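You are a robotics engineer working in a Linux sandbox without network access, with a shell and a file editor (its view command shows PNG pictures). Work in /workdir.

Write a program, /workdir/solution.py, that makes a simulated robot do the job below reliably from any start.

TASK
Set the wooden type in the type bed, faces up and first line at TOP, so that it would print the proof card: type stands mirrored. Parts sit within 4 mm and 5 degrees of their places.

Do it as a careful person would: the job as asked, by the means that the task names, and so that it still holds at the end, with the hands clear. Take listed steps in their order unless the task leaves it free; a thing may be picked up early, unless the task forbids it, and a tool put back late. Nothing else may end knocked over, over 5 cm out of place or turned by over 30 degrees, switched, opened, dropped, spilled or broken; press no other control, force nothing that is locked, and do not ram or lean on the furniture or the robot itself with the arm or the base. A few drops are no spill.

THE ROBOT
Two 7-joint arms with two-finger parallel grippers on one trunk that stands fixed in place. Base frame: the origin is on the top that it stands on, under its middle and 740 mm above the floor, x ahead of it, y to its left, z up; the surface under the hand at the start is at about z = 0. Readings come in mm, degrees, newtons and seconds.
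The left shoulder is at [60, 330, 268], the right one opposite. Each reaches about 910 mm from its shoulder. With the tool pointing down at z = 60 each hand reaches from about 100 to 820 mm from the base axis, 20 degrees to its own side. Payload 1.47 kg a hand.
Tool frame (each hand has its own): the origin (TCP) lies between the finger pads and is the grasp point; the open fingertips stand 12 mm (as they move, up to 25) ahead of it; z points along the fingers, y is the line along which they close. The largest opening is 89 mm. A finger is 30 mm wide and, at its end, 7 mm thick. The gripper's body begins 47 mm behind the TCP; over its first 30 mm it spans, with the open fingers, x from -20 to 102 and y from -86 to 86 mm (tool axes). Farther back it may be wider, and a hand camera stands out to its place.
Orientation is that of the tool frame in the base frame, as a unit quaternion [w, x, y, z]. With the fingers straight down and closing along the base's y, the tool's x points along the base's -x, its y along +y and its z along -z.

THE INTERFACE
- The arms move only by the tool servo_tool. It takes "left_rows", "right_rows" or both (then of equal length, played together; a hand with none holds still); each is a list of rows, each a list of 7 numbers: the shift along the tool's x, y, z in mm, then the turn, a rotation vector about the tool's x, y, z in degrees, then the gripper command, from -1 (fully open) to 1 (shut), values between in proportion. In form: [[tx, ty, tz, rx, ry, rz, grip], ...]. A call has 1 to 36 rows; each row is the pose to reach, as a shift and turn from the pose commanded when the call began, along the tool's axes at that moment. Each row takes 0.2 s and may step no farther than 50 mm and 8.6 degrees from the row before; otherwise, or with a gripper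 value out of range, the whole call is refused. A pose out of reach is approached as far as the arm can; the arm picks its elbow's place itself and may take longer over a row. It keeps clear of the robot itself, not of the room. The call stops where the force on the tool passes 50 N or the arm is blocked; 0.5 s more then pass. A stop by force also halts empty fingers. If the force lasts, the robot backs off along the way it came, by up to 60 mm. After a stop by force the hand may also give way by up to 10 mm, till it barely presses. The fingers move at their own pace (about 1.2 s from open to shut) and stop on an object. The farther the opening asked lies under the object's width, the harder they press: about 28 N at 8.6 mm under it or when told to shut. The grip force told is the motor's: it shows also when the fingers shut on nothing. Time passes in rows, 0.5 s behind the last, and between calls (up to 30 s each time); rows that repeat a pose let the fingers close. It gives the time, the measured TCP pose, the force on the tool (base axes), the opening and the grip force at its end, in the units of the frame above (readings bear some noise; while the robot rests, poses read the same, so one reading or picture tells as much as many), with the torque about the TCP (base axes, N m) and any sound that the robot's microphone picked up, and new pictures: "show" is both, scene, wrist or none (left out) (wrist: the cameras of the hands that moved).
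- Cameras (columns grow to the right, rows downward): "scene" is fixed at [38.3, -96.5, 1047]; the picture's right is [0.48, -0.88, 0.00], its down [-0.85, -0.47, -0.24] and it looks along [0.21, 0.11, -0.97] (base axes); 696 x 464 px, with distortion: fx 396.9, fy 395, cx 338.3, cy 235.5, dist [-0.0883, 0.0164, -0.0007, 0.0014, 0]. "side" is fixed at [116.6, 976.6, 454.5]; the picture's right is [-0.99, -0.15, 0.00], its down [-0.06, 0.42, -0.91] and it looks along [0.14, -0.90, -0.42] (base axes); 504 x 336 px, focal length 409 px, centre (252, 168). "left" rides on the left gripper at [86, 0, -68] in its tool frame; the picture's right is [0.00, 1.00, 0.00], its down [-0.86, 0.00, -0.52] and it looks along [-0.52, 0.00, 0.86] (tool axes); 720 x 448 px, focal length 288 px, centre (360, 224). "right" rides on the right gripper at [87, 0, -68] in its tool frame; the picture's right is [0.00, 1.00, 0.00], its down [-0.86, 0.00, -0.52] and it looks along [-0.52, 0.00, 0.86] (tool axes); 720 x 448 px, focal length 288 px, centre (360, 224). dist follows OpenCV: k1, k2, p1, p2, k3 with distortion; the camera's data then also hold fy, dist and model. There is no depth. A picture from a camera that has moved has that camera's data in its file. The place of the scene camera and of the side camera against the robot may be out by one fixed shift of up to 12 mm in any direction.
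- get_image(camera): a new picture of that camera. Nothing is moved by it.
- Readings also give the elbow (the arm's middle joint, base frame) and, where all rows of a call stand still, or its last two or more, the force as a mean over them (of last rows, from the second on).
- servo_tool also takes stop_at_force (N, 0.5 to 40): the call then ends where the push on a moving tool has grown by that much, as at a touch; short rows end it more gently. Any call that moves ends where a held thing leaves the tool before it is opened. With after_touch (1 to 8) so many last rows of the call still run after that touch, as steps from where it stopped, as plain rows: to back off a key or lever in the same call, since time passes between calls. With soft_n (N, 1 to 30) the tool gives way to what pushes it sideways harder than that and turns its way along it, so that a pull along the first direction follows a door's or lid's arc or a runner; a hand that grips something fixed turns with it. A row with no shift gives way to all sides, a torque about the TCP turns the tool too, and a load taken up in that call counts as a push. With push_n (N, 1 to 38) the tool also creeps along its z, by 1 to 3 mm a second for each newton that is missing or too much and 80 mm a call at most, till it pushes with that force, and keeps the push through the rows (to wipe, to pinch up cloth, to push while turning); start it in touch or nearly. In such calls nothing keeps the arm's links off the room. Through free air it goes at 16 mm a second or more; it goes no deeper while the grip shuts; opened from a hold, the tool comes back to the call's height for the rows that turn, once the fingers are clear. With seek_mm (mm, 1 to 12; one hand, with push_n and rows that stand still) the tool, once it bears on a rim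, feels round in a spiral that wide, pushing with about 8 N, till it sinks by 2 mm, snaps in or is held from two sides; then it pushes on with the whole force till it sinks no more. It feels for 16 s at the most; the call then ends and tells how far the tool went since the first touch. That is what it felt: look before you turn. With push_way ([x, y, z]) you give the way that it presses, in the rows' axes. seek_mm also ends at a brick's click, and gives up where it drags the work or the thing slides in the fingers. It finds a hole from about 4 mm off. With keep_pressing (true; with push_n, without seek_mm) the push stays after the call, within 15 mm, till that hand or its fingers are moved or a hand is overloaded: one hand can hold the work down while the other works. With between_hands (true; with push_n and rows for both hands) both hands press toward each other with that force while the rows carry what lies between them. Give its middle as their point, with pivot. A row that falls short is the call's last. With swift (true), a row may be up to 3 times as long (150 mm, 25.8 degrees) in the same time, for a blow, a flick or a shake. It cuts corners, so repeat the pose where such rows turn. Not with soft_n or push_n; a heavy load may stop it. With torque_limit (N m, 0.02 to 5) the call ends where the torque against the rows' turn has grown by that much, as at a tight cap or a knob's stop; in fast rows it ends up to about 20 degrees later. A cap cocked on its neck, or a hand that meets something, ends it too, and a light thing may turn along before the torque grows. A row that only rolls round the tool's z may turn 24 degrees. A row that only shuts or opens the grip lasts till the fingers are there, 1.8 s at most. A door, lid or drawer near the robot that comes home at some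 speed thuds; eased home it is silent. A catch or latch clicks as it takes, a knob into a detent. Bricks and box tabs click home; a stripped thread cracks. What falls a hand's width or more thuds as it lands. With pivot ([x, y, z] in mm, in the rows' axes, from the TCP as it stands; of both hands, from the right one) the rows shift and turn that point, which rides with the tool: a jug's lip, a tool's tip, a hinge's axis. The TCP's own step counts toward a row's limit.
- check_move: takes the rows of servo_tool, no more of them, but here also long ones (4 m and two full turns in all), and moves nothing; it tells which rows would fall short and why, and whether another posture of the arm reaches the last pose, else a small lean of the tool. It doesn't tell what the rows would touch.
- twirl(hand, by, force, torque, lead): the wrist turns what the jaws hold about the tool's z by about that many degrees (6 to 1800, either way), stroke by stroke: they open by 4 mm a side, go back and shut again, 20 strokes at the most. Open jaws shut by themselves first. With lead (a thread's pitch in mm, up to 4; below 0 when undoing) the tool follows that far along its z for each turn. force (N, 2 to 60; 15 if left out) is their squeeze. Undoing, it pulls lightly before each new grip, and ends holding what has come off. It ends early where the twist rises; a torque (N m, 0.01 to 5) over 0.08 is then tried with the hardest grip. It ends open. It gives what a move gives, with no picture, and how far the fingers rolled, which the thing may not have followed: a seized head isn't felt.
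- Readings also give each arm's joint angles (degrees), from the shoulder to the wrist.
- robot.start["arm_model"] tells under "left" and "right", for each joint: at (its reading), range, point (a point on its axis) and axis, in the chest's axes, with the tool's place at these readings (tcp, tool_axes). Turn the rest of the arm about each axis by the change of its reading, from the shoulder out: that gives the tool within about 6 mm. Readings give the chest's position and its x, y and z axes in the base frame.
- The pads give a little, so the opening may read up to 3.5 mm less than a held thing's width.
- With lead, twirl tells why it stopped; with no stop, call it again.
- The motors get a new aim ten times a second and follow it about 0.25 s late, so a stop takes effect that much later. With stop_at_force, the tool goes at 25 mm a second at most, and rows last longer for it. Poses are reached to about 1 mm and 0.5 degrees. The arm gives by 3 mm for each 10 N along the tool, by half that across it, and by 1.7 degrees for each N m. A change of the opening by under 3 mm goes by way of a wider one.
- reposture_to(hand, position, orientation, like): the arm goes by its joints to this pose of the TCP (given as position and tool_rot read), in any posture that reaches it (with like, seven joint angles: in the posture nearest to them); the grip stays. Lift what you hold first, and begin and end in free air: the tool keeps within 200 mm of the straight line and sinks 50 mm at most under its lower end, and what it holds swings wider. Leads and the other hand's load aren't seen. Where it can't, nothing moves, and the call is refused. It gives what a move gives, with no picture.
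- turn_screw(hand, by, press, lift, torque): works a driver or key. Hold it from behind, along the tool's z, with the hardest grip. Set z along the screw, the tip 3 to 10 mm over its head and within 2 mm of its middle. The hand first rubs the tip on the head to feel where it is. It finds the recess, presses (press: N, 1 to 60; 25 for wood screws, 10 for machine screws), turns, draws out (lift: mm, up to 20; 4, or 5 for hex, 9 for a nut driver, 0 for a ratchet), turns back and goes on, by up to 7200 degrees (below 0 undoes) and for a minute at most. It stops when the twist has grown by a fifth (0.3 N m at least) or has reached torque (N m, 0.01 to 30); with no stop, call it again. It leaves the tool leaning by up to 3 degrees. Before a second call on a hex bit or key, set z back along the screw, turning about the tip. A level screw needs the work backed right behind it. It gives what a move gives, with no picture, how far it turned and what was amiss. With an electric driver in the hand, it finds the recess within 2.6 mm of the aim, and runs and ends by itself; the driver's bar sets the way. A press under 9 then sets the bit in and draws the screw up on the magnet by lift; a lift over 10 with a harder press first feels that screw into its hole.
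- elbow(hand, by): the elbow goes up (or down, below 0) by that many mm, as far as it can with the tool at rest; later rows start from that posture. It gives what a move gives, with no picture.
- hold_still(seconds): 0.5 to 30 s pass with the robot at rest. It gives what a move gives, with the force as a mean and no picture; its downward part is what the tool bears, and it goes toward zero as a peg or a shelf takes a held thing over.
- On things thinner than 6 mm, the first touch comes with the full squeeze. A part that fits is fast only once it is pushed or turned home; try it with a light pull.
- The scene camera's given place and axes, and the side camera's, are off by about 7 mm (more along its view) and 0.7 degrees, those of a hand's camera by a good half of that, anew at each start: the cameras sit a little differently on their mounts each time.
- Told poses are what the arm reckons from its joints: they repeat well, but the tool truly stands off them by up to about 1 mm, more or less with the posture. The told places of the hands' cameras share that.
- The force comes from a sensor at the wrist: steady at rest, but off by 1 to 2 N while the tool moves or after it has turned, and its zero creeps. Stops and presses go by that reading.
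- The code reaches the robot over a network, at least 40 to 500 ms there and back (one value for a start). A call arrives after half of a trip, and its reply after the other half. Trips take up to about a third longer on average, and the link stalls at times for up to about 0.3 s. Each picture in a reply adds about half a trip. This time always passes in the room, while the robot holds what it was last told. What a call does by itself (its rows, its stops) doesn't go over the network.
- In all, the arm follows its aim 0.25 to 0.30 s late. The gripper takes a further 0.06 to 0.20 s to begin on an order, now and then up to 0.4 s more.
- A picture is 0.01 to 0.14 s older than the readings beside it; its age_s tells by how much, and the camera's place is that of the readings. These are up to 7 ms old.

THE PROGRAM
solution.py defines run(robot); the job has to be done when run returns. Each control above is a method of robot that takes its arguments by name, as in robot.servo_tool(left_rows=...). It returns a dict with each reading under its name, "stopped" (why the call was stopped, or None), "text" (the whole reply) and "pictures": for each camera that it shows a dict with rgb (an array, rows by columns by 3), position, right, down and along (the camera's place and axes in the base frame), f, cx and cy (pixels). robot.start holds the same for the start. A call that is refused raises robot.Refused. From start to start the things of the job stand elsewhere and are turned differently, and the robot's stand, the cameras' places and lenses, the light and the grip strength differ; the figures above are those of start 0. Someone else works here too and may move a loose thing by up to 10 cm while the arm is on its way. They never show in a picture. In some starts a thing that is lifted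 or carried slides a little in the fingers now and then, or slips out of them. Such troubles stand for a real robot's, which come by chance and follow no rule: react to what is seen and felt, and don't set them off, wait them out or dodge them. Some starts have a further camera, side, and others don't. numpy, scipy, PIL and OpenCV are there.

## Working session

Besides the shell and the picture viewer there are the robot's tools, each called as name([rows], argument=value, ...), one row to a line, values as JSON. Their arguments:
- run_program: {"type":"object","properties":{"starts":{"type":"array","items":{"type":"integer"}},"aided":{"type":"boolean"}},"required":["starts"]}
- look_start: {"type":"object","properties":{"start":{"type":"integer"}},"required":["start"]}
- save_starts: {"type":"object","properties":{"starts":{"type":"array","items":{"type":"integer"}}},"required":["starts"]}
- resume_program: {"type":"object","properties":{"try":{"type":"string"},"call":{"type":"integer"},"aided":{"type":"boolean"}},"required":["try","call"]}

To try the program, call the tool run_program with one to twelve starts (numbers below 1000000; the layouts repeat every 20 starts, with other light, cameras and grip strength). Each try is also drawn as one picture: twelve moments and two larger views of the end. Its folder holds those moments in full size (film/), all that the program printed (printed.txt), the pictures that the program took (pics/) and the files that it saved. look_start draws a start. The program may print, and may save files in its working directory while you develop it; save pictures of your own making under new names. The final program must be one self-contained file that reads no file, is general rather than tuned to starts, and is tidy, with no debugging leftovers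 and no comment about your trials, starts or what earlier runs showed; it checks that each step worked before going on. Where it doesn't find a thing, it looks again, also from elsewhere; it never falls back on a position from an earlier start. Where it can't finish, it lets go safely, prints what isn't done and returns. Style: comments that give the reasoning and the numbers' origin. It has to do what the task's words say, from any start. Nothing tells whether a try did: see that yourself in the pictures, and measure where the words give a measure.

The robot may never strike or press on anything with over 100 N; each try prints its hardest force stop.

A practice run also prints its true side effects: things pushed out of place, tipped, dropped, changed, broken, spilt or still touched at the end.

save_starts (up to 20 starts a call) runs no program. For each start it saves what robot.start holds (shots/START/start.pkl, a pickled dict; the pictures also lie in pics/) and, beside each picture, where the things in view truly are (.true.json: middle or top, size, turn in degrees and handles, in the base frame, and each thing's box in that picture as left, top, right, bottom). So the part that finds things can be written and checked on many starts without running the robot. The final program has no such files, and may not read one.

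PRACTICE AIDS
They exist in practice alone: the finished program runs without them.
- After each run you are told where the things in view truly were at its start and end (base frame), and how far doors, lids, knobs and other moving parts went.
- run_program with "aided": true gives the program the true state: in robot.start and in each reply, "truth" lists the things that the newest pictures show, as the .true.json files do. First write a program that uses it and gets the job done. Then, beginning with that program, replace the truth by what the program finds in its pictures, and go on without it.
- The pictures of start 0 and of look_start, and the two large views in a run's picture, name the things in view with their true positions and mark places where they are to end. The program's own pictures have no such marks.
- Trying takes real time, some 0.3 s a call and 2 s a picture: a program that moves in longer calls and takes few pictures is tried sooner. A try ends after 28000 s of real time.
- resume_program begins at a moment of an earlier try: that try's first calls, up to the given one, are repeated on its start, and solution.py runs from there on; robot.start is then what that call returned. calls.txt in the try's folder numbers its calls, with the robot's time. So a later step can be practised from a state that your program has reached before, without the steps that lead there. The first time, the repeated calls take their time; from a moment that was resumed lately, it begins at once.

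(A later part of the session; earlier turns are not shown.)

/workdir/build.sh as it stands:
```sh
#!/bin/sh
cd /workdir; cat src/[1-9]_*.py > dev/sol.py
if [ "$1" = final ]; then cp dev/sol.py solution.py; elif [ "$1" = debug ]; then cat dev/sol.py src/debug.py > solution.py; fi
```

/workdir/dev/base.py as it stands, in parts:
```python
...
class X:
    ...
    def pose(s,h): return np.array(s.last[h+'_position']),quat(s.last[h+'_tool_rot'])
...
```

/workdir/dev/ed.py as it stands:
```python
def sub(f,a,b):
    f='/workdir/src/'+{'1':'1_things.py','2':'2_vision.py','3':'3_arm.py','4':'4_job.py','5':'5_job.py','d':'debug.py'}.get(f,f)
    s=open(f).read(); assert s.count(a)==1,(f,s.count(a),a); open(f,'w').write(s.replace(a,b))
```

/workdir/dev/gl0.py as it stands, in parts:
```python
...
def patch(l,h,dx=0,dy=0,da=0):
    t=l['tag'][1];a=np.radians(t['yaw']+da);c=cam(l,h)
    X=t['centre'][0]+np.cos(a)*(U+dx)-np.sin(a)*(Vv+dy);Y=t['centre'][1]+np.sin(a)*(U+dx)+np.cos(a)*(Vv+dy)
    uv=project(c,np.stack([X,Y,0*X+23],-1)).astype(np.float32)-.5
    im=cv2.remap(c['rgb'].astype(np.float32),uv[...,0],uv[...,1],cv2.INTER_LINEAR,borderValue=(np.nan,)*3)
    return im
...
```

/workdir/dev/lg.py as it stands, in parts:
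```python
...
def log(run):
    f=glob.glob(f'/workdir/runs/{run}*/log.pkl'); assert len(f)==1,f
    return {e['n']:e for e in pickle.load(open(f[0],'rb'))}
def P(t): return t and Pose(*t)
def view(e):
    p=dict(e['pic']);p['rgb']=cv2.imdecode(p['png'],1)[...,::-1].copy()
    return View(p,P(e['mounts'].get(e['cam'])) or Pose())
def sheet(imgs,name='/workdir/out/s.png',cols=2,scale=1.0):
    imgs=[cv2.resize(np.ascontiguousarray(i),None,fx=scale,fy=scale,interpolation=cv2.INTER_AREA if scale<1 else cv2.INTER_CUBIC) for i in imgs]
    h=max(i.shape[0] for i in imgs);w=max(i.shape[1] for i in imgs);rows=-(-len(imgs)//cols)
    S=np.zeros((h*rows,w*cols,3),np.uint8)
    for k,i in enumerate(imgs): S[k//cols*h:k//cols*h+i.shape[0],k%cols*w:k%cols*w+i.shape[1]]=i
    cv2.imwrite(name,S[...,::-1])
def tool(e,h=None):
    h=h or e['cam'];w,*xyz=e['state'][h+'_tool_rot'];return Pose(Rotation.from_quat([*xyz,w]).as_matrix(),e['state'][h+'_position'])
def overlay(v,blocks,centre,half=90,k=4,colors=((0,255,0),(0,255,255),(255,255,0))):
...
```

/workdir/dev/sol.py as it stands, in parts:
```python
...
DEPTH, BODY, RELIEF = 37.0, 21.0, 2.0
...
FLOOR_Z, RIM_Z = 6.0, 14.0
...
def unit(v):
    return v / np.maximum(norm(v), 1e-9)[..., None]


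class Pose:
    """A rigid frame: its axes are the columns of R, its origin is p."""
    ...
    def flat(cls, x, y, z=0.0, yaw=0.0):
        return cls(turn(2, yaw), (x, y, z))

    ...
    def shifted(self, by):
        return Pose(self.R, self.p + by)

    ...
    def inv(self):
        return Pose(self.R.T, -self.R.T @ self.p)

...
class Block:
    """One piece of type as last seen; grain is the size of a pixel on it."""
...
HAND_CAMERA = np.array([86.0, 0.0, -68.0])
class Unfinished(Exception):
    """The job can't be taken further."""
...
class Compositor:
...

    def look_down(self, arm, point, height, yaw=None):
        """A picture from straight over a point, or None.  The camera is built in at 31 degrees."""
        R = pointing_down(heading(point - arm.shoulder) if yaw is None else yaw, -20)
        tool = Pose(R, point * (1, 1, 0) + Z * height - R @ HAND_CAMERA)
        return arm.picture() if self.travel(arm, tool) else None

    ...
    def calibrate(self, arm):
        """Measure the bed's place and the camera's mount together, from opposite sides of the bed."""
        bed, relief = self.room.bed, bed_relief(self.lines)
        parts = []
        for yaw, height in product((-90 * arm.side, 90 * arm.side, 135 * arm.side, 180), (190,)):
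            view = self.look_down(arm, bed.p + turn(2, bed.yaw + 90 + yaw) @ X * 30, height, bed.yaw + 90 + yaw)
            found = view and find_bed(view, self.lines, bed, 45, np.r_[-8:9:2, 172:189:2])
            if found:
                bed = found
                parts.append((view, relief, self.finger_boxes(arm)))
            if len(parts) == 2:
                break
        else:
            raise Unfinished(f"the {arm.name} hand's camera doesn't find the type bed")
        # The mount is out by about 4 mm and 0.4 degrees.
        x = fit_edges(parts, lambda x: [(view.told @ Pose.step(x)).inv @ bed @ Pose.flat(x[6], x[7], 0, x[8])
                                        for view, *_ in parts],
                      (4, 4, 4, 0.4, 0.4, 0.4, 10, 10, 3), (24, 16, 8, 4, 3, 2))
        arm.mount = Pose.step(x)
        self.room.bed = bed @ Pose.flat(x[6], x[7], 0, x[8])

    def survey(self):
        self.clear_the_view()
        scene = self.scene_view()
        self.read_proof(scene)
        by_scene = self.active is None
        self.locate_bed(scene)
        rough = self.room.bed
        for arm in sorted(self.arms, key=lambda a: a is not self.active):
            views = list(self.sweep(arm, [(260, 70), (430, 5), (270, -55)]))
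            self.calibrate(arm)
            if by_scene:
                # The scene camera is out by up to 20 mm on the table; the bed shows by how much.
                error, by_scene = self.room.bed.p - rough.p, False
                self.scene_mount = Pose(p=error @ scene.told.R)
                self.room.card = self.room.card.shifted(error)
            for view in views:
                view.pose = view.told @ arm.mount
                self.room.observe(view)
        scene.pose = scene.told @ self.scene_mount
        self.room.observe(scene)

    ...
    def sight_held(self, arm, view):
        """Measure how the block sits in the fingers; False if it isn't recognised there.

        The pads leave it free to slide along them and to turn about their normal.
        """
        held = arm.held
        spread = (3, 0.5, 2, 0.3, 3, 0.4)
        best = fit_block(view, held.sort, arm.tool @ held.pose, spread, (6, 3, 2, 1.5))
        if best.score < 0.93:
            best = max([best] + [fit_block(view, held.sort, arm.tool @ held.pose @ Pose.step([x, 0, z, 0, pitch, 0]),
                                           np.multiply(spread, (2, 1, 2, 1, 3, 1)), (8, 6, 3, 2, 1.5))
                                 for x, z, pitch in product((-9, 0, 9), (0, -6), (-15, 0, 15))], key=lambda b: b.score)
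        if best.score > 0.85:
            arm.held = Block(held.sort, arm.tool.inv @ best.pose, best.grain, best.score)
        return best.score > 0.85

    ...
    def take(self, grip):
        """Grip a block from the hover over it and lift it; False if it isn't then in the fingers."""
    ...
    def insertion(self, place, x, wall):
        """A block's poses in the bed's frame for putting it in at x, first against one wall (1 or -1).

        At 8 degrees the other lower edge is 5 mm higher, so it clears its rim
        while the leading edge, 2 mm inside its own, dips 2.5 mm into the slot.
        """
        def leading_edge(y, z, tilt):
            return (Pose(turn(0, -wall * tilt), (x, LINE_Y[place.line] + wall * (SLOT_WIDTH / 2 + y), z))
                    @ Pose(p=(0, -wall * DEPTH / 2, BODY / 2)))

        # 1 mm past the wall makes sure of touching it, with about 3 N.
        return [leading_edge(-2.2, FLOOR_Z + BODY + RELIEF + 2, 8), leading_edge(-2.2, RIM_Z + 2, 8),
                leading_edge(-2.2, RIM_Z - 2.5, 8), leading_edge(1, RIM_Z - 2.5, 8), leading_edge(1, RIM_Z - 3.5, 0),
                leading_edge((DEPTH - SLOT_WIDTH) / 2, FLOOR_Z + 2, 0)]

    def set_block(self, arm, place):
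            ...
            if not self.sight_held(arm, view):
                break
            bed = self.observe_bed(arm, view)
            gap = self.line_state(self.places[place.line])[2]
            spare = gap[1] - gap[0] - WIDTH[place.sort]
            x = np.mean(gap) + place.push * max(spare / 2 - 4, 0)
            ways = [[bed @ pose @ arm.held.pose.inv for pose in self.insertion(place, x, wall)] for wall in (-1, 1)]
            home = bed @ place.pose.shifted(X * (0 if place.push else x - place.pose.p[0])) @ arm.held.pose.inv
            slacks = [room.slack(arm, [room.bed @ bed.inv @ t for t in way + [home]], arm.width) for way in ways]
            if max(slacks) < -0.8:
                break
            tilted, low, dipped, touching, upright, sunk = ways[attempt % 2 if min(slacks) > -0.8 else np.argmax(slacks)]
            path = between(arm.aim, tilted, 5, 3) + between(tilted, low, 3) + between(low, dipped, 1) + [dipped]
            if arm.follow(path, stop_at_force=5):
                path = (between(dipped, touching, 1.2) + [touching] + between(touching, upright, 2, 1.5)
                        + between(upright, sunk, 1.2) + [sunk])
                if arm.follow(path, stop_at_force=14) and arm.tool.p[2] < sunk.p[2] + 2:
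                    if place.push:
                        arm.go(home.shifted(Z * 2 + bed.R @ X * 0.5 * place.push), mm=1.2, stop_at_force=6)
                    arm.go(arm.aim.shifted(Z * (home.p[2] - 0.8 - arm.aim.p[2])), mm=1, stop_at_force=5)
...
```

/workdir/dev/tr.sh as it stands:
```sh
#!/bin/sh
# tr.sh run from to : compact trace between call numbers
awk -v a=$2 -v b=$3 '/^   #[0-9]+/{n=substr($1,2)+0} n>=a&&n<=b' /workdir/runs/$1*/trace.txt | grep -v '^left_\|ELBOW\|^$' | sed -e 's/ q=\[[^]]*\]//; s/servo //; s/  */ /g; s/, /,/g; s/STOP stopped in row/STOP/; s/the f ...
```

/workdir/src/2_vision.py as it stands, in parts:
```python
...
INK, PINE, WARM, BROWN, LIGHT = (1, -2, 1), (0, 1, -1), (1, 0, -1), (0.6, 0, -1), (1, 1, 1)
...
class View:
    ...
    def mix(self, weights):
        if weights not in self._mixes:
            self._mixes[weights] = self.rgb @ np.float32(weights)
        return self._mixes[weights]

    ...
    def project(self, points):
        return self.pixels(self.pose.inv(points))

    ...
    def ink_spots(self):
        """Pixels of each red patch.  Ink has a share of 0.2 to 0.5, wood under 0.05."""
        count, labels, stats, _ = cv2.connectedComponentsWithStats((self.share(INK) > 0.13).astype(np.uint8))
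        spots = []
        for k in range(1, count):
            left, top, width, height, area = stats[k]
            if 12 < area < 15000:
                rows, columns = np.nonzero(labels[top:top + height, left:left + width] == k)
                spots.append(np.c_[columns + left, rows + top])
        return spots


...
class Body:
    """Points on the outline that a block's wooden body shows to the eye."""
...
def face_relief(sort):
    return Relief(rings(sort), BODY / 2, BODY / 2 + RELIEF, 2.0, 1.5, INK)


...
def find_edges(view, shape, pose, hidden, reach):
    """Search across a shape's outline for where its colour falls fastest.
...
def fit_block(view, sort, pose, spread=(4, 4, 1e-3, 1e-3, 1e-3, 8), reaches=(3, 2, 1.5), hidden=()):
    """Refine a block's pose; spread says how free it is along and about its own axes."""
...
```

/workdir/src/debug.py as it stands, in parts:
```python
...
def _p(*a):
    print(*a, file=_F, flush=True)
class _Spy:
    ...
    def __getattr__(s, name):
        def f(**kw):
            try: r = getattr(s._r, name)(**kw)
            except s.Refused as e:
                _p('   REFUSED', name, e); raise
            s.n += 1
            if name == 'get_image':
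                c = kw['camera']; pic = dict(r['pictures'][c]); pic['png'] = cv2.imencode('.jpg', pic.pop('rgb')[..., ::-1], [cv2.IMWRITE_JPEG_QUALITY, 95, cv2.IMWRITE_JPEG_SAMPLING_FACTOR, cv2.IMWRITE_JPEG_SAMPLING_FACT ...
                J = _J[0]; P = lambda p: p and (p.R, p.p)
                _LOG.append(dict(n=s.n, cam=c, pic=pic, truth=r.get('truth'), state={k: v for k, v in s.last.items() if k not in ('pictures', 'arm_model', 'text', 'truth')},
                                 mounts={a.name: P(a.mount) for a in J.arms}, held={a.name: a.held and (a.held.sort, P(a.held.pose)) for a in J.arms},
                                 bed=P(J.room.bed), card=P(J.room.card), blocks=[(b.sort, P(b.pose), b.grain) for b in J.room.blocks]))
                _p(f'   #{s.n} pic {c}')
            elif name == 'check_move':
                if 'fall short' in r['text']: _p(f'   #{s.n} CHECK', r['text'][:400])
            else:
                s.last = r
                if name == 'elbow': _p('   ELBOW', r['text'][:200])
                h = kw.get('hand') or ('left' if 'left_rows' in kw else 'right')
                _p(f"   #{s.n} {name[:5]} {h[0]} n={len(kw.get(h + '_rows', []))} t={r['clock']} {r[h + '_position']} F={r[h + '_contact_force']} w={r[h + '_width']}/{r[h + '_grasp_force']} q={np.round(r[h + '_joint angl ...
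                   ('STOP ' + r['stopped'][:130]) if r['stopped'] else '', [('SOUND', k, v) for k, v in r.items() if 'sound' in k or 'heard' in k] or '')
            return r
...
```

```bash
cd /workdir/dev && python - <<'E'
from lg import *
L=log('007');ims=[]
for n in (199,182):
    e=L[n];v=view(e);s,p=e['held']['right'];p=tool(e)@P(p)
    b=fit_block(v,s,p,(3, 0.5, 3, 0.3, 4, 0.4),(6,3,2,1.5))
    half,k=60,6
    im=overlay(v,[(s,b.pose)],p.p,half,k);lo=np.round(v.project(p.p)).astype(int)-half
    for sh in (face_relief(s),Body(s)):
        pts,uv,ac=find_edges(v,sh,v.pose.inv@b.pose,(),2)
        r=((uv-v.project(b.pose(pts)))*ac).sum(1);print(s,type(sh).__name__,np.median(r),r.std())
        for q in uv: cv2.circle(im,tuple(np.round((q-lo+0.5)*k-0.5).astype(int).tolist()),2,(0,0,255),-1)
        if s=='E':
            for a,x in zip(pts,r): print(a[:2].round(1),round(x,2),end='; ')
            print()
    ims.append(im)
sheet(ims)
E
fc-list | grep -i -c poppins
```

```text
E Relief 0.1512102857231697 0.3852286541222189
[-11.   13.7] 0.3; [-11.   12.1] 0.3; [-8.6  9.8] -0.08; [-6.9  9.8] -0.18; [-5.1  9.8] -0.13; [-3.4  9.8] -0.15; [-1.6  9.8] -0.2; [0.1 9.8] -0.07; [2.5 7.4] 0.77; [2.5 5.5] 0.81; [0.1 3.1] 0.52; [-1.7  3.1] 0.45; [-3.6  3.1] 0.34; [-5.4  3.1] 0.27; [-7.2  3.1] 0.11; [-9.6  0.9] -0.22; [-9.6 -0.6] -0.17; [-7.2 -2.8] -0.04; [-5.4 -2.8] 0.12; [-3.6 -2.8] 0.23; [-1.7 -2.8] 0.22; [ 0.1 -2.8] 0.07; [ 2.5 -5. ] 0.87; [ 2.5 -6.3] 0.87; [ 2.5 -7.6] 0.87; [ 0.1 -9.8] -0.37; [-1.6 -9.8] -0.3; [-3.4 -9.8] -0.13; [-5.1 -9.8] -0.16; [-6.9 -9.8] -0.64; [-8.6 -9.8] -0.6; [-11.  -12.1] 0.2; [-11.  -13.7] 0.31; [ -8.6 -16. ] 0.39; [ -6.6 -16. ] 0.07; [ -4.8 -16. ] 0.16; [ -2.9 -16. ] 0.31; [ -0.9 -16. ] 0.12; [  1. -16.] 0.15; [  2.8 -16. ] 0.38; [  4.8 -16. ] -0.03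; [  6.6 -16. ] -0.24; [  8.6 -16. ] -0.28; [ 11.  -13.5] 0.54; [ 11.  -11.6] 0.38; [11.  -9.7] 0.33; [11.  -7.7] 0.53; [11.  -5.8] 0.37; [11.  -3.9] 0.29; [11.  -1.9] 0.22; [11.  0.] 0.63; [11.   1.9] 0.27; [11.   3.9] 0.62; [11.   5.8] 0.15; [11.   7.7] 0.46; [11.   9.7] 0.36; [11.  11.6] 0.85; [11.  13.5] 0.8; [ 8.6 16. ] -0.77; [ 6.6 16. ] -0.62; [ 4.8 16. ] 0.1; [ 2.9 16. ] 0.03; [ 0.9 16. ] -0.11; [-1. 16.] -0.16; [-2.8 16. ] -0.43; [-4.8 16. ] -0.27; [-6.6 16. ] -0.14; [-8.6 16. ] -0.01; 
E Body -0.13631181418894325 0.7822012192975898
[-13.   18.5] 0.48; [-13.   18.5] 0.87; [-13.   18.5] 1.31; [-13.   18.5] 1.02; [-13.   18.5] 0.73; [-13.   18.5] 0.58; [-13.   18.5] 0.2; [-13.   18.5] -0.46; [-13.   18.5] -0.56; [-13.   18.5] 0.02; [-13.  -18.5] 1.35; [-13.  -18.5] 0.97; [-13.  -18.5] 1.08; [-13.  -18.5] 0.7; [-13.  -18.5] 0.8; [-13.  -18.5] 0.44; [-13.  -18.5] -0.11; [-13.  -18.5] -0.68; [-13.  -18.5] 0.35; [-13.  -18.5] -0.36; [-13.  -14.8] -0.06; [-13.  -11.5] -0.05; [-13.   -8.2] -0.06; [-13.   -4.9] -0.04; [-13.   -1.6] -0.12; [-13.    1.6] -0.07; [-13.    4.9] -0.14; [-13.    8.2] -0.1; [-13.   11.5] -0.14; [-13.   14.8] -0.02; [-10.4  18.5] -0.89; [-8.1 18.5] -0.15; [-5.8 18.5] -0.68; [-3.5 18.5] -1.89; [-1.2 18.5] -1.31; [ 3.5 18.5] -1.76; [ 5.8 18.5] -0.75; [ 8.1 18.5] -0.97; [10.4 18.5] -1.08; [-10.4 -18.5] -1.26; [ -8.1 -18.5] -0.64; [ -5.8 -18.5] -0.7; [ -3.5 -18.5] -1.04; [ -1.2 -18.5] -0.57; [  1.2 -18.5] -0.75; [  3.5 -18.5] -1.34; [  5.8 -18.5] -1.12; [  8.1 -18.5] -0.96; [ 10.4 -18.5] -0.4; 
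F Relief 0.14708814024917768 0.21666198155585048
F Body -0.46623827796425177 0.6240400669991962
0bash: fc-list: command not found
```

View /workdir/out/s.png

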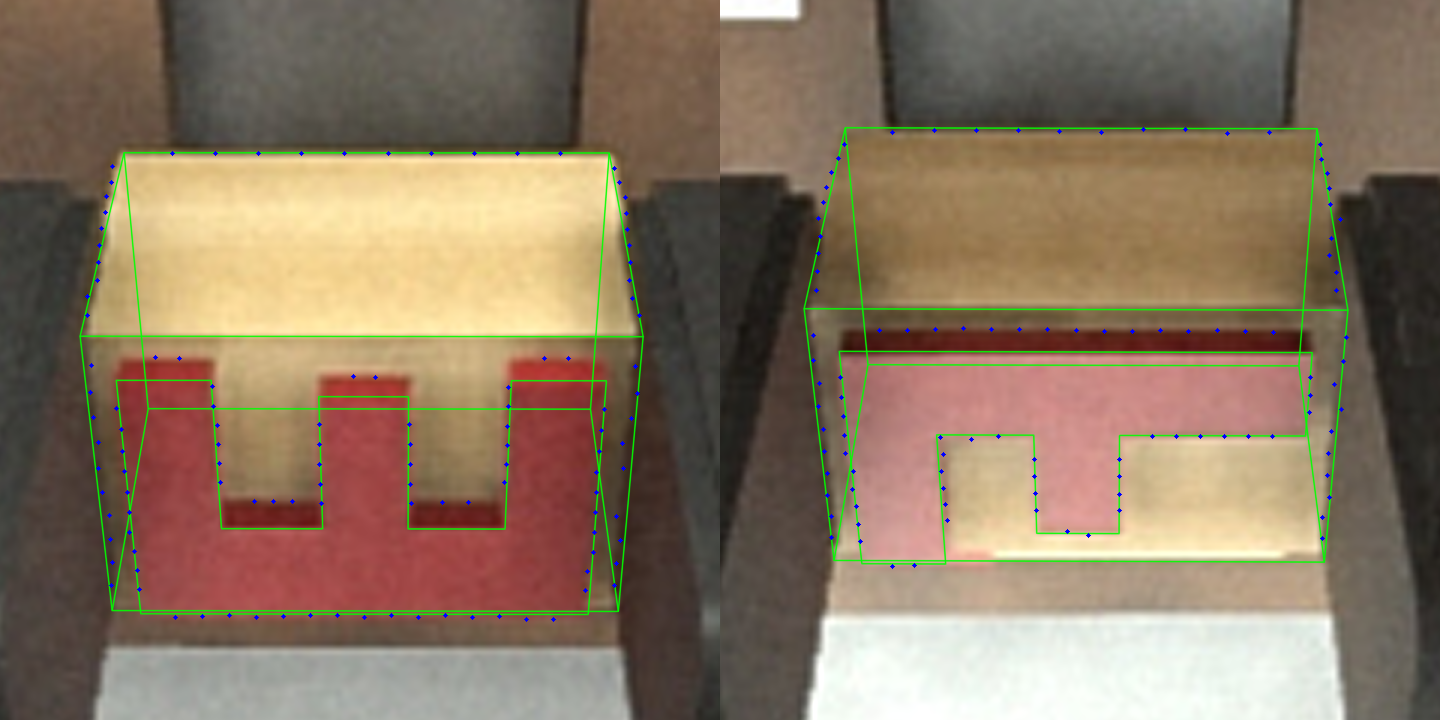

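```bash
cd /workdir/dev && python - <<'E'
from ed import sub
sub('2','''        """Pixels of each red patch.  Ink has a share of 0.2 to 0.5, wood under 0.05."""
        count, labels, stats, _ = cv2.connectedComponentsWithStats((self.share(INK) > 0.13).astype(np.uint8))
''','''        """Pixels of each red patch.  Ink has a share of 0.2 to 0.5, the bed's wood under 0.05.

        Glare lowers the share but leaves the hue.
        """
        share = self.share(INK)
        red = (share > 0.13) | ((share > 0.05) & (self.mix(INK) > np.maximum(0.6 * self.mix(WARM), 20)))
        count, labels, stats, _ = cv2.connectedComponentsWithStats(red.astype(np.uint8))
''')
sub('4','''            arm.held = Block(held.sort, arm.tool.inv @ best.pose, best.grain, best.score)
''','''            # Light and shade change its seeming distance by up to 3 mm, so that much isn't believed.
            pose, ray = arm.tool.inv @ best.pose, unit(held.pose.p - HAND_CAMERA)
            arm.held = Block(held.sort, pose.shifted(ray * np.clip((held.pose.p - pose.p) @ ray, -3, 3)), 0, best.score)
''')
sub('4','''        At 8 degrees the other lower edge is 5 mm higher, so it clears its rim
        while the leading edge, 2 mm inside its own, dips 2.5 mm into the slot.''','''        At 10 degrees the other lower edge is 6.4 mm higher, so it clears its rim
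        while the leading edge, 2.5 mm inside its own, dips 4 mm into the slot.''')
sub('4','''        return [leading_edge(-2.2, FLOOR_Z + BODY + RELIEF + 2, 8), leading_edge(-2.2, RIM_Z + 2, 8),
                leading_edge(-2.2, RIM_Z - 2.5, 8), leading_edge(1, RIM_Z - 2.5, 8), leading_edge(1, RIM_Z - 3.5, 0),''','''        return [leading_edge(-2.5, FLOOR_Z + BODY + RELIEF + 2, 10), leading_edge(-2.5, RIM_Z + 2, 10),
                leading_edge(-2.5, RIM_Z - 4, 10), leading_edge(0.4, RIM_Z - 4, 10), leading_edge(1, RIM_Z - 4.5, 0),''')
sub('4',"for t in way + [home]], arm.width)","for t in way + [home.shifted(Z * 2)]], arm.width)")
sub('4',"if max(slacks) < -0.8:","if max(slacks) < -1.5:")
sub('4',"if min(slacks) > -0.8 else","if min(slacks) > -1.5 else")
sub('4',"def look_down(self, arm, point, height, yaw=None):","def look_down(self, arm, point, height, yaw=None, pitch=-8):")
sub('4',"else yaw, -20)","else yaw, pitch)")
sub('4',"height, bed.yaw + 90 + yaw)","height, bed.yaw + 90 + yaw, -20)")
sub('4',"[(260, 70), (430, 5), (270, -55)]","[(380, 60), (480, 5), (380, -50)]")
sub('d',"                if name == 'elbow': _p('   ELBOW', r['text'][:200])\n","")
sub('d',"            s.n += 1\n","            s.n += 1\n            if s.n == 480: raise Unfinished('DEV LIMIT')\n")
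sub('d',"""[('SOUND', k, v) for k, v in r.items() if 'sound' in k or 'heard' in k] or '')""","""[('EXTRA', k, v) for k, v in r.items() if k not in s.start and k not in ('stopped', 'text')] or '')""")
E
cd ..; ./build.sh debug; grep -c "elbow" runs/007_start16/trace.txt
```

```text
10
```

run_program(starts=[0,1,4,7], aided=true)

```text
start 0: the program ran to its end; ended at 882 s after 484 calls; force stops 0; side effects: none; picture: runs/008_start0/film.png
truly, at the start (base frame, mm): letter c type block middle [114.0, -95.0, 12.0], turned 162.0 degrees; letter r type block middle [552.0, 415.0, 12.0], turned -176.0 degrees; letter a type block middle [264.0, -257.0, 12.0], turned -93.0 degrees; letter f type block middle [385.0, -190.0, 12.0], turned -124.0 degrees; letter t type block middle [435.0, 397.0, 12.0], turned 105.0 degrees; letter w type block middle [378.0, 329.0, 12.0], turned 9.0 degrees; letter i type block middle [135.0, 40.0, 12.0], turned -116.0 degrees; letter t type block middle [497.0, -133.0, 12.0], turned 158.0 degrees; letter h type block middle [428.0, 489.0, 12.0], turned 172.0 degrees; heart type block middle [175.0, 388.0, 12.0], turned 106.0 degrees; letter h type block middle [536.0, 15.0, 12.0], turned 78.0 degrees; letter e type block middle [204.0, 315.0, 12.0], turned 52.0 degrees; letter a type block middle [290.0, 336.0, 12.0], turned -36.0 degrees; letter r type block middle [114.0, 500.0, 12.0], turned 97.0 degrees; letter t type block middle [162.0, -270.0, 12.0], turned 96.0 degrees; proof card middle [625.0, 210.0, 107.0], turned -90.0 degrees
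truly, at the end (base frame, mm): letter c type block middle [389.0, 69.0, 18.0], turned -90.0 degrees; letter r type block middle [389.0, 101.0, 18.0], turned -90.0 degrees; letter a type block middle [269.0, 130.0, 18.0], turned -90.0 degrees; letter f type block middle [389.0, 166.0, 18.0], turned -90.0 degrees; letter t type block middle [269.0, 193.0, 18.0], turned -90.0 degrees; letter w type block middle [378.0, 329.0, 12.0], turned 9.0 degrees; letter i type block middle [328.0, -52.0, 12.0], turned 77.0 degrees; letter t type block middle [389.0, 193.0, 18.0], turned -90.0 degrees; letter h type block middle [269.0, 68.0, 18.0], turned -90.0 degrees; heart type block middle [329.0, 192.0, 18.0], turned -90.0 degrees; letter h type block middle [329.0, 156.0, 18.0], turned -90.0 degrees; letter e type block middle [269.0, 98.0, 18.0], turned -90.0 degrees; letter a type block middle [389.0, 135.0, 18.0], turned -90.0 degrees; letter r type block middle [269.0, 163.0, 18.0], turned -90.0 degrees; letter t type block middle [329.0, 126.0, 18.0], turned -90.0 degrees
The proof reads: CRAFT / WITH(heart) / HEART
Not finished: DEV LIMIT
real 1158 s; BED (329.9, 129.0, -90.09)

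start 1: the program ran to its end; ended at 845 s after 484 calls; force stops 0; side effects: none; picture: runs/008_start1/film.png
truly, at the start (base frame, mm): letter c type block middle [250.0, -144.0, 12.0], turned 63.0 degrees; letter r type block middle [170.0, 477.0, 12.0], turned -79.0 degrees; letter a type block middle [462.0, -87.0, 12.0], turned 40.0 degrees; letter f type block middle [353.0, -64.0, 12.0], turned 95.0 degrees; letter t type block middle [366.0, 342.0, 12.0], turned -71.0 degrees; letter w type block middle [217.0, 318.0, 12.0], turned -152.0 degrees; letter i type block middle [185.0, 21.0, 12.0], turned -102.0 degrees; letter t type block middle [95.0, -195.0, 12.0], turned 17.0 degrees; letter h type block middle [419.0, 287.0, 12.0], turned -180.0 degrees; heart type block middle [430.0, 478.0, 12.0], turned -174.0 degrees; letter h type block middle [139.0, -74.0, 12.0], turned 119.0 degrees; letter e type block middle [153.0, 149.0, 12.0], turned 124.0 degrees; letter a type block middle [353.0, 492.0, 12.0], turned 66.0 degrees; letter r type block middle [515.0, 414.0, 12.0], turned -160.0 degrees; letter t type block middle [259.0, -284.0, 12.0], turned -43.0 degrees; proof card middle [599.0, 132.0, 107.0], turned -92.0 degrees
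truly, at the end (base frame, mm): letter c type block middle [389.0, 69.0, 18.0], turned -90.0 degrees; letter r type block middle [269.0, 163.0, 18.0], turned -90.0 degrees; letter a type block middle [389.0, 135.0, 18.0], turned -90.0 degrees; letter f type block middle [389.0, 166.0, 18.0], turned -90.0 degrees; letter t type block middle [389.0, 193.0, 18.0], turned -90.0 degrees; letter w type block middle [217.0, 318.0, 12.0], turned -152.0 degrees; letter i type block middle [329.0, -49.0, 12.0], turned 77.0 degrees; letter t type block middle [269.0, 193.0, 18.0], turned -90.0 degrees; letter h type block middle [329.0, 156.0, 18.0], turned -90.0 degrees; heart type block middle [329.0, 192.0, 18.0], turned -90.0 degrees; letter h type block middle [269.0, 68.0, 18.0], turned -90.0 degrees; letter e type block middle [269.0, 98.0, 18.0], turned -90.0 degrees; letter a type block middle [269.0, 129.0, 18.0], turned -90.0 degrees; letter r type block middle [389.0, 101.0, 18.0], turned -90.0 degrees; letter t type block middle [329.0, 126.0, 18.0], turned -90.0 degrees
The proof reads: CRAFT / WITH(heart) / HEART
The A slipped out of the fingers.
Not finished: DEV LIMIT
real 1123 s; BED (329.0, 130.1, -89.99)

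start 4: the program ran to its end; ended at 550 s after 485 calls; force stops 0; side effects: none; picture: runs/008_start4/film.png
truly, at the start (base frame, mm): letter c type block middle [116.0, -233.0, 12.0], turned -173.0 degrees; letter r type block middle [187.0, 537.0, 12.0], turned -80.0 degrees; letter a type block middle [387.0, -71.0, 12.0], turned 152.0 degrees; letter f type block middle [193.0, -156.0, 12.0], turned 70.0 degrees; letter t type block middle [434.0, 467.0, 12.0], turned -37.0 degrees; letter w type block middle [280.0, 297.0, 12.0], turned 142.0 degrees; letter i type block middle [366.0, -138.0, 12.0], turned -46.0 degrees; letter t type block middle [600.0, -77.0, 12.0], turned 39.0 degrees; letter h type block middle [157.0, 422.0, 12.0], turned 124.0 degrees; heart type block middle [543.0, 367.0, 12.0], turned -149.0 degrees; letter h type block middle [396.0, -302.0, 12.0], turned 36.0 degrees; letter e type block middle [470.0, 215.0, 12.0], turned -10.0 degrees; letter a type block middle [207.0, -11.0, 12.0], turned 155.0 degrees; letter r type block middle [311.0, 441.0, 12.0], turned 179.0 degrees; letter t type block middle [322.0, -52.0, 12.0], turned 90.0 degrees; proof card middle [595.0, 167.0, 107.0], turned -87.0 degrees
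truly, at the end (base frame, mm): letter c type block middle [116.0, -233.0, 12.0], turned -173.0 degrees; letter r type block middle [187.0, 537.0, 12.0], turned -80.0 degrees; letter a type block middle [387.0, -71.0, 12.0], turned 152.0 degrees; letter f type block middle [389.0, 90.0, 21.0], turned 26.0 degrees; letter t type block middle [526.0, 498.0, 12.0], turned -40.0 degrees; letter w type block middle [280.0, 297.0, 12.0], turned 142.0 degrees; letter i type block middle [366.0, -138.0, 12.0], turned -46.0 degrees; letter t type block middle [600.0, -77.0, 12.0], turned 39.0 degrees; letter h type block middle [157.0, 422.0, 12.0], turned 124.0 degrees; heart type block middle [543.0, 367.0, 12.0], turned -149.0 degrees; letter h type block middle [269.0, 70.0, 18.0], turned -90.0 degrees; letter e type block middle [470.0, 215.0, 12.0], turned -10.0 degrees; letter a type block middle [207.0, -11.0, 12.0], turned 155.0 degrees; letter r type block middle [311.0, 441.0, 12.0], turned 179.0 degrees; letter t type block middle [389.0, 193.0, 18.0], turned -90.0 degrees
The proof reads: CRAFT / WITH(heart) / HEART
The F slipped out of the fingers.
Not finished: DEV LIMIT
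real 726 s; BED (327.9, 128.6, -90.06)

start 7: the program ran to its end; ended at 758 s after 483 calls; force stops 0; side effects: none; picture: runs/008_start7/film.png
truly, at the start (base frame, mm): letter c type block middle [97.0, 223.0, 12.0], turned 142.0 degrees; letter r type block middle [428.0, 337.0, 12.0], turned 105.0 degrees; letter a type block middle [256.0, -34.0, 12.0], turned 51.0 degrees; letter f type block middle [98.0, 70.0, 12.0], turned -4.0 degrees; letter t type block middle [196.0, 364.0, 12.0], turned -82.0 degrees; letter w type block middle [542.0, 362.0, 12.0], turned -147.0 degrees; letter i type block middle [267.0, 318.0, 12.0], turned 96.0 degrees; letter t type block middle [159.0, 267.0, 12.0], turned -45.0 degrees; letter h type block middle [478.0, 410.0, 12.0], turned -105.0 degrees; heart type block middle [389.0, 454.0, 12.0], turned -77.0 degrees; letter h type block middle [143.0, -6.0, 12.0], turned 65.0 degrees; letter e type block middle [629.0, 224.0, 12.0], turned -77.0 degrees; letter a type block middle [510.0, 236.0, 12.0], turned -77.0 degrees; letter r type block middle [573.0, 303.0, 12.0], turned -20.0 degrees; letter t type block middle [210.0, -117.0, 12.0], turned -179.0 degrees; proof card middle [473.0, -46.0, 107.0], turned -130.0 degrees
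truly, at the end (base frame, mm): letter c type block middle [324.0, 57.0, 18.0], turned -135.0 degrees; letter r type block middle [305.0, 208.0, 18.0], turned -135.0 degrees; letter a type block middle [371.0, 104.0, 18.0], turned -135.0 degrees; letter f type block middle [392.0, 125.0, 18.0], turned -135.0 degrees; letter t type block middle [327.0, 230.0, 18.0], turned -135.0 degrees; letter w type block middle [542.0, 362.0, 12.0], turned -147.0 degrees; letter i type block middle [267.0, 318.0, 12.0], turned 96.0 degrees; letter t type block middle [322.0, 139.0, 18.0], turned -135.0 degrees; letter h type block middle [343.0, 161.0, 18.0], turned -135.0 degrees; heart type block middle [368.0, 186.0, 18.0], turned -135.0 degrees; letter h type block middle [238.0, 141.0, 18.0], turned -135.0 degrees; letter e type block middle [259.0, 162.0, 18.0], turned -135.0 degrees; letter a type block middle [281.0, 183.0, 18.0], turned -135.0 degrees; letter r type block middle [347.0, 79.0, 18.0], turned -135.0 degrees; letter t type block middle [411.0, 144.0, 18.0], turned -135.0 degrees
The proof reads: CRAFT / WITH(heart) / HEART
Not finished: DEV LIMIT
real 1028 s; BED (324.2, 142.1, -134.77)
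```

```bash
cd /workdir; cat > dev/sm.sh <<'E'
#!/bin/sh
# one-line story of a run
for f in /workdir/runs/$1*/trace.txt; do echo "== $f"
awk '/^   #[0-9]+/{n=substr($1,2)} 
/^set_block/{split($0,a,/[(,)\/ ]+/); printf "%s:%s%s%s ", n, substr(a[2],1,1), a[3], ($0~/= True/?"":"!FAIL")}
/^put_down/{printf "%s:put ", n} /^take.*= False/{printf "%s:TAKEFAIL ", n} /^search/{printf "%s:SEARCH ", n} /^examine/{printf "%s:EXAM ", n} /^proofread/{printf "%s:proof ", n}
/CHECK/{c++; if(c<6) printf "%s:chk ", n} /REFUSED/{printf "%s:REF ", n} /STOP/&&!/changed by as much/{printf "%s:STOP ", n} END{print "| calls", n, "chk", c+0}' $f; done
E
chmod +x dev/sm.sh; dev/sm.sh 008; grep -h "^calibrate\|^survey" runs/008*/trace.txt | cut -c1-120
```

```text
== /workdir/runs/008_start0/trace.txt
74:rC 92:rT 109:rF 133:lH 150:lT 167:lR 184:lA 199:put 216:lE 230:put 248:l* 265:lH 280:put 297:lR 318:put 337:rT 367:put 389:rA 405:SEARCH 425:put 425:lI!FAIL 434:SEARCH 442:SEARCH 450:SEARCH 458:SEARCH 466:SEARCH 475:SEARCH | calls 484 chk 0
== /workdir/runs/008_start1/trace.txt
75:rH 93:rE 110:rC 135:l* 153:lH 170:lT 187:lR 205:lF 214:STOP 214:lA!FAIL 242:rA 256:put 273:rT 312:put 329:rT 350:put 369:lR 390:lA 396:SEARCH 406:SEARCH 416:SEARCH 437:put 437:lI!FAIL 447:SEARCH 457:SEARCH 467:SEARCH 477:SEARCH | calls 484 chk 0
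== /workdir/runs/008_start4/trace.txt
75:rT 92:rH 112:STOP 112:lF!FAIL | calls 485 chk 0
== /workdir/runs/008_start7/trace.txt
67:rT 87:rF 112:l* 130:lH 149:put 149:lH!FAIL 166:lH 184:lE 199:put 216:lT 234:put 251:lT 268:lR 284:lA 334:put 351:lC 368:lR 384:lA 390:SEARCH 441:SEARCH 473:SEARCH 481:chk | calls 483 chk 1
calibrate(left) = None [0.2s] mount [ 3.63 -4.31 -3.09 -0.13 -0.29 -0.08] bed [329.8 128.9   0. ]@-90.1
calibrate(right) = None [0.2s] mount [-0.78  1.71 -8.65  0.02  0.04  0.01] bed [329.9 129.    0. ]@-90.1
survey() = None [2.4s] card mid [633.5 211.2   0. ]@-90.0 missing [] (R[113.9 498.4  10.5]@96.5g1.6s0.99, R[553.4 414.8 
calibrate(left) = None [0.2s] mount [ 2.62 -1.08 -5.39  0.13 -0.09 -0.02] bed [327.9 131.6   0. ]@-89.4
calibrate(right) = None [0.2s] mount [-2.5  -3.17  0.92  0.16  0.16  0.03] bed [329.  130.1   0. ]@-90.0
survey() = None [2.3s] card mid [601.5 132.7   0. ]@-90.0 missing [] (R[170.7 474.7  10.5]@-79.0g1.5s0.98, R[514.  416.4
calibrate(left) = None [0.2s] mount [ 3.39  2.72  2.11 -0.16  0.33  0.05] bed [327.5 130.1   0. ]@-90.1
calibrate(right) = None [0.2s] mount [ 0.63 -1.6  -3.99  0.12 -0.06 -0.01] bed [327.9 128.6   0. ]@-90.1
survey() = None [2.3s] card mid [588.8 160.3   0. ]@-85.0 missing [] (R[184.7 535.5  10.5]@-79.6g1.3s0.98, H[154.4 419.7
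calibrate(left) = None [0.2s] mount [ 2.88 -1.14 -1.75  0.54 -0.18 -0.03] bed [325.  141.8   0. ]@-135.0
calibrate(right) = None [0.2s] mount [ 2.83 -3.62 -1.57 -0.24 -0.28 -0.06] bed [324.2 142.1   0. ]@-134.8
survey() = None [2.0s] card mid [475.2 -45.7   0. ]@-128.5 missing [] (R[575.7 301.7  10.5]@-20.0g1.0s0.99, W[543.6 360.
```

```bash
cd /workdir && dev/tr.sh 008_start0 405 428 150 | grep -v "^ #.* n=" ; dev/tr.sh 008_start4 108 124 260; cd dev; python - <<'E'
from lg import *
L=log('008_start0');ims=[]
for n,e in L.items():
    if 405<n<430 and e['cam']!='scene':
        t=[t for t in e['truth'] if 'letter i' in t['name']]
        if t:
            t=t[0];print(n,t);v=view(e);p=Pose.flat(*t['centre'][:2],t['centre'][2]-1.5,t['yaw'])
            if e['held'][e['cam']]: p=tool(e)@P(e['held'][e['cam']][1])
            b=fit_block(v,'I',p,reaches=(6,3,2));print(b.score)
            ims.append(overlay(v,[('I',b.pose)],p.p,55,4))
L=log('008_start4')
for n,e in L.items():
    if 112<n<150 and e['cam']!='scene' and len(ims)<6:
        t=[t for t in e['truth'] if 'letter f' in t['name']]
        if t: print(n,t[0]);ims.append(overlay(view(e),[],np.array(t[0]['centre'],float),55,4))
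sheet(ims,cols=3)
E
```

```text
 #405 pic scene
observe(view) = (W[379.5 333.6]@10.0g3.2s0.99,T[392.9 196.4 16.5]@-90.0g3.0s0.99,F[392.2 168. 16.5]@-85.0g3.0s0.98,A[392.1 138.3 16.5]@-90.0g3.0s0.98,
search() = True 
choose() = (Grip(left I[137.1 41.5]@65.0g2.6s0.99 tool [141.5 51. 34.4]@-115.0 open 49.0 -> I/L1/-1),0.00) 
 #410 pic left
observe(view) = (I[136.8 40.7]@64.4g0.6s0.92,H[274.1 68.8 16.5]@89.8g1.3s0.97,C[394.2 69. 16.5]@-90.0g2.1s0.98,R[394.4 100.9 16.5]@-90.0g2.3s0.99) 
choose() = (Grip(left I[136.8 40.7]@64.4g0.6s0.92 tool [141.3 50.2 34.4]@-115.6 open 49.0 -> I/L1/-1),0.00) 
take(Grip(left I[136.8 40.7]@64.4g0.6s0.92 tool [141.3 50.2 34.4]@-115.6 open 49.0 -> I/L1/-1)) = True 
 #417 pic left
sight_held(left,view) = False I d [0. 0. 0. 0. 0. 0.] s 1.000
put_down(left,[0. 0. 1.]) = None 
set_block(left,I/L1/-1) = False 
choose() = (Grip(left I[328.2 -52.4 10.7]@-103.4g1.0s1.00 tool [325.7 -62.6 34.6]@76.6 open 49.0 -> I/L1/-1),0.00) 
 #428 pic left
observe(view) = () 
choose() = (None,0.00) 
 #108 l n=6 t=199.3 [193.5,-150.3,35.0] F=[0.1,0.9,0.1] w=48.8/0.0 [('EXTRA',"left joints allow a turn about the tool's z of",[180.0,-240.0])]
 #109 l n=4 t=201.3 [193.5,-150.4,34.0] F=[-0.1,0.5,0.0] w=36.8/21.3 [('EXTRA','left_mean force',[-0.05,0.63,0.0]),('EXTRA','right_mean force',[0.05,-0.37,-0.06]),('EXTRA',"left joints allow a turn about the tool's z of",[180.0,-240.0])]
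 #110 l n=4 t=202.8 [193.6,-149.8,76.2] F=[0.3,-0.2,-0.4] w=36.8/21.6 [('EXTRA',"left joints allow a turn about the tool's z of",[180.0,-220.0])]
take(Grip(left F[ 192.2 -155.]@69.8g0.6s0.99 tool [ 193.9 -150.3 34.4]@-110.2 open 49.0 -> F/L0/-1)) = True 
 #112 l n=29 t=208.7 [386.3,137.8,76.6] F=[1.0,1.6,-1.8] w=0.0/17.3 STOP 26 : the held thing left the tool; the commanded pose is now the measured one [('EXTRA',"left joints allow a turn about the tool's z of",[280.0,-60.0]),('EXTRA','stopped in row 26 (left h
set_block(left,F/L0/-1) = False 
choose() = (Grip(left E[472. 214.3]@-9.9g0.7s0.98 tool [472. 214.3 30.8]@80.1 open 33.0 -> [0. 0. 1.]),0.00) 
 #114 l n=7 t=210.9 [471.7,213.0,72.9] F=[0.8,1.1,-1.9] w=32.8/0.1 [('EXTRA',"left joints allow a turn about the tool's z of",[270.0,-80.0])]
 #115 pic left
observe(view) = (E[468.4 214.3]@-10.0g0.6s0.97,T[384.7 191.2 16.5]@-90.0g0.9s0.98) 
choose() = (Grip(left T[384.7 191.2 16.5]@-90.0g0.9s0.98 tool [384.7 191.2 40.4]@90.0 open 49.0 -> T/L0/-1),0.00) 
 #117 l n=6 t=213.0 [383.6,190.5,82.4] F=[0.4,0.8,-1.3] w=48.8/0.1 [('EXTRA',"left joints allow a turn about the tool's z of",[330.0,-60.0])]
 #118 pic left
observe(view) = (E[470.7 214.6]@-10.0g0.6s0.98,T[387.6 191.8 16.5]@-89.8g0.6s0.99) 
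choose() = (Grip(left E[470.7 214.6]@-10.0g0.6s0.98 tool [470.7 214.6 30.8]@80.0 open 33.0 -> [0. 0. 1.]),0.00) 
 #119 l n=4 t=215.1 [383.9,190.6,82.4] F=[0.6,0.8,-1.7] w=32.8/0.0 [('EXTRA','left_mean force',[0.4,0.84,-1.63]),('EXTRA','right_mean force',[0.07,-0.32,-0.11]),('EXTRA',"left joints allow a turn about the tool's z of",[330.0,-60.0])]
 #121 l n=6 t=217.0 [470.5,213.7,73.1] F=[1.0,1.4,-1.9] w=32.8/0.1 [('EXTRA',"left joints allow a turn about the tool's z of",[270.0,-80.0])]
 #122 pic left
observe(view) = (E[468.5 214.2]@-9.9g0.6s0.98,T[385.3 191.2 16.5]@-90.4g0.9s0.98) 
choose() = (Grip(left T[385.3 191.2 16.5]@-90.4g0.9s0.98 tool [385.3 191.2 40.4]@89.6 open 49.0 -> T/L0/-1),0.00) 
 #124 l n=6 t=219.1 [384.5,190.5,82.4] F=[0.9,1.0,-1.5] w=48.8/0.1 [('EXTRA',"left joints allow a turn about the tool's z of",[330.0,-60.0])]
410 {'name': 'letter i type block', 'centre': [135.0, 40.0, 12.0], 'size': [14.0, 37.0, 23.0], 'yaw': -116.0, 'tilt': 0, 'foot_top_z': [0.0, 23.0]}
0.9148870706558228
417 {'name': 'letter i type block', 'centre': [329.0, 100.0, 50.0], 'size': [14.0, 37.0, 23.0], 'yaw': 90.0, 'tilt': 1, 'foot_top_z': [38.0, 62.0]}
0.6955729722976685
428 {'name': 'letter i type block', 'centre': [328.0, -52.0, 12.0], 'size': [14.0, 37.0, 23.0], 'yaw': 77.0, 'tilt': 0, 'foot_top_z': [0.0, 23.0]}
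0.7672479152679443
115 {'name': 'letter f type block', 'centre': [389.0, 90.0, 21.0], 'size': [25.0, 37.0, 23.0], 'yaw': 26.0, 'tilt': 121, 'foot_top_z': [5.0, 38.0]}
118 {'name': 'letter f type block', 'centre': [389.0, 90.0, 21.0], 'size': [25.0, 37.0, 23.0], 'yaw': 26.0, 'tilt': 121, 'foot_top_z': [5.0, 38.0]}
122 {'name': 'letter f type block', 'centre': [389.0, 90.0, 21.0], 'size': [25.0, 37.0, 23.0], 'yaw': 26.0, 'tilt': 121, 'foot_top_z': [5.0, 38.0]}
```

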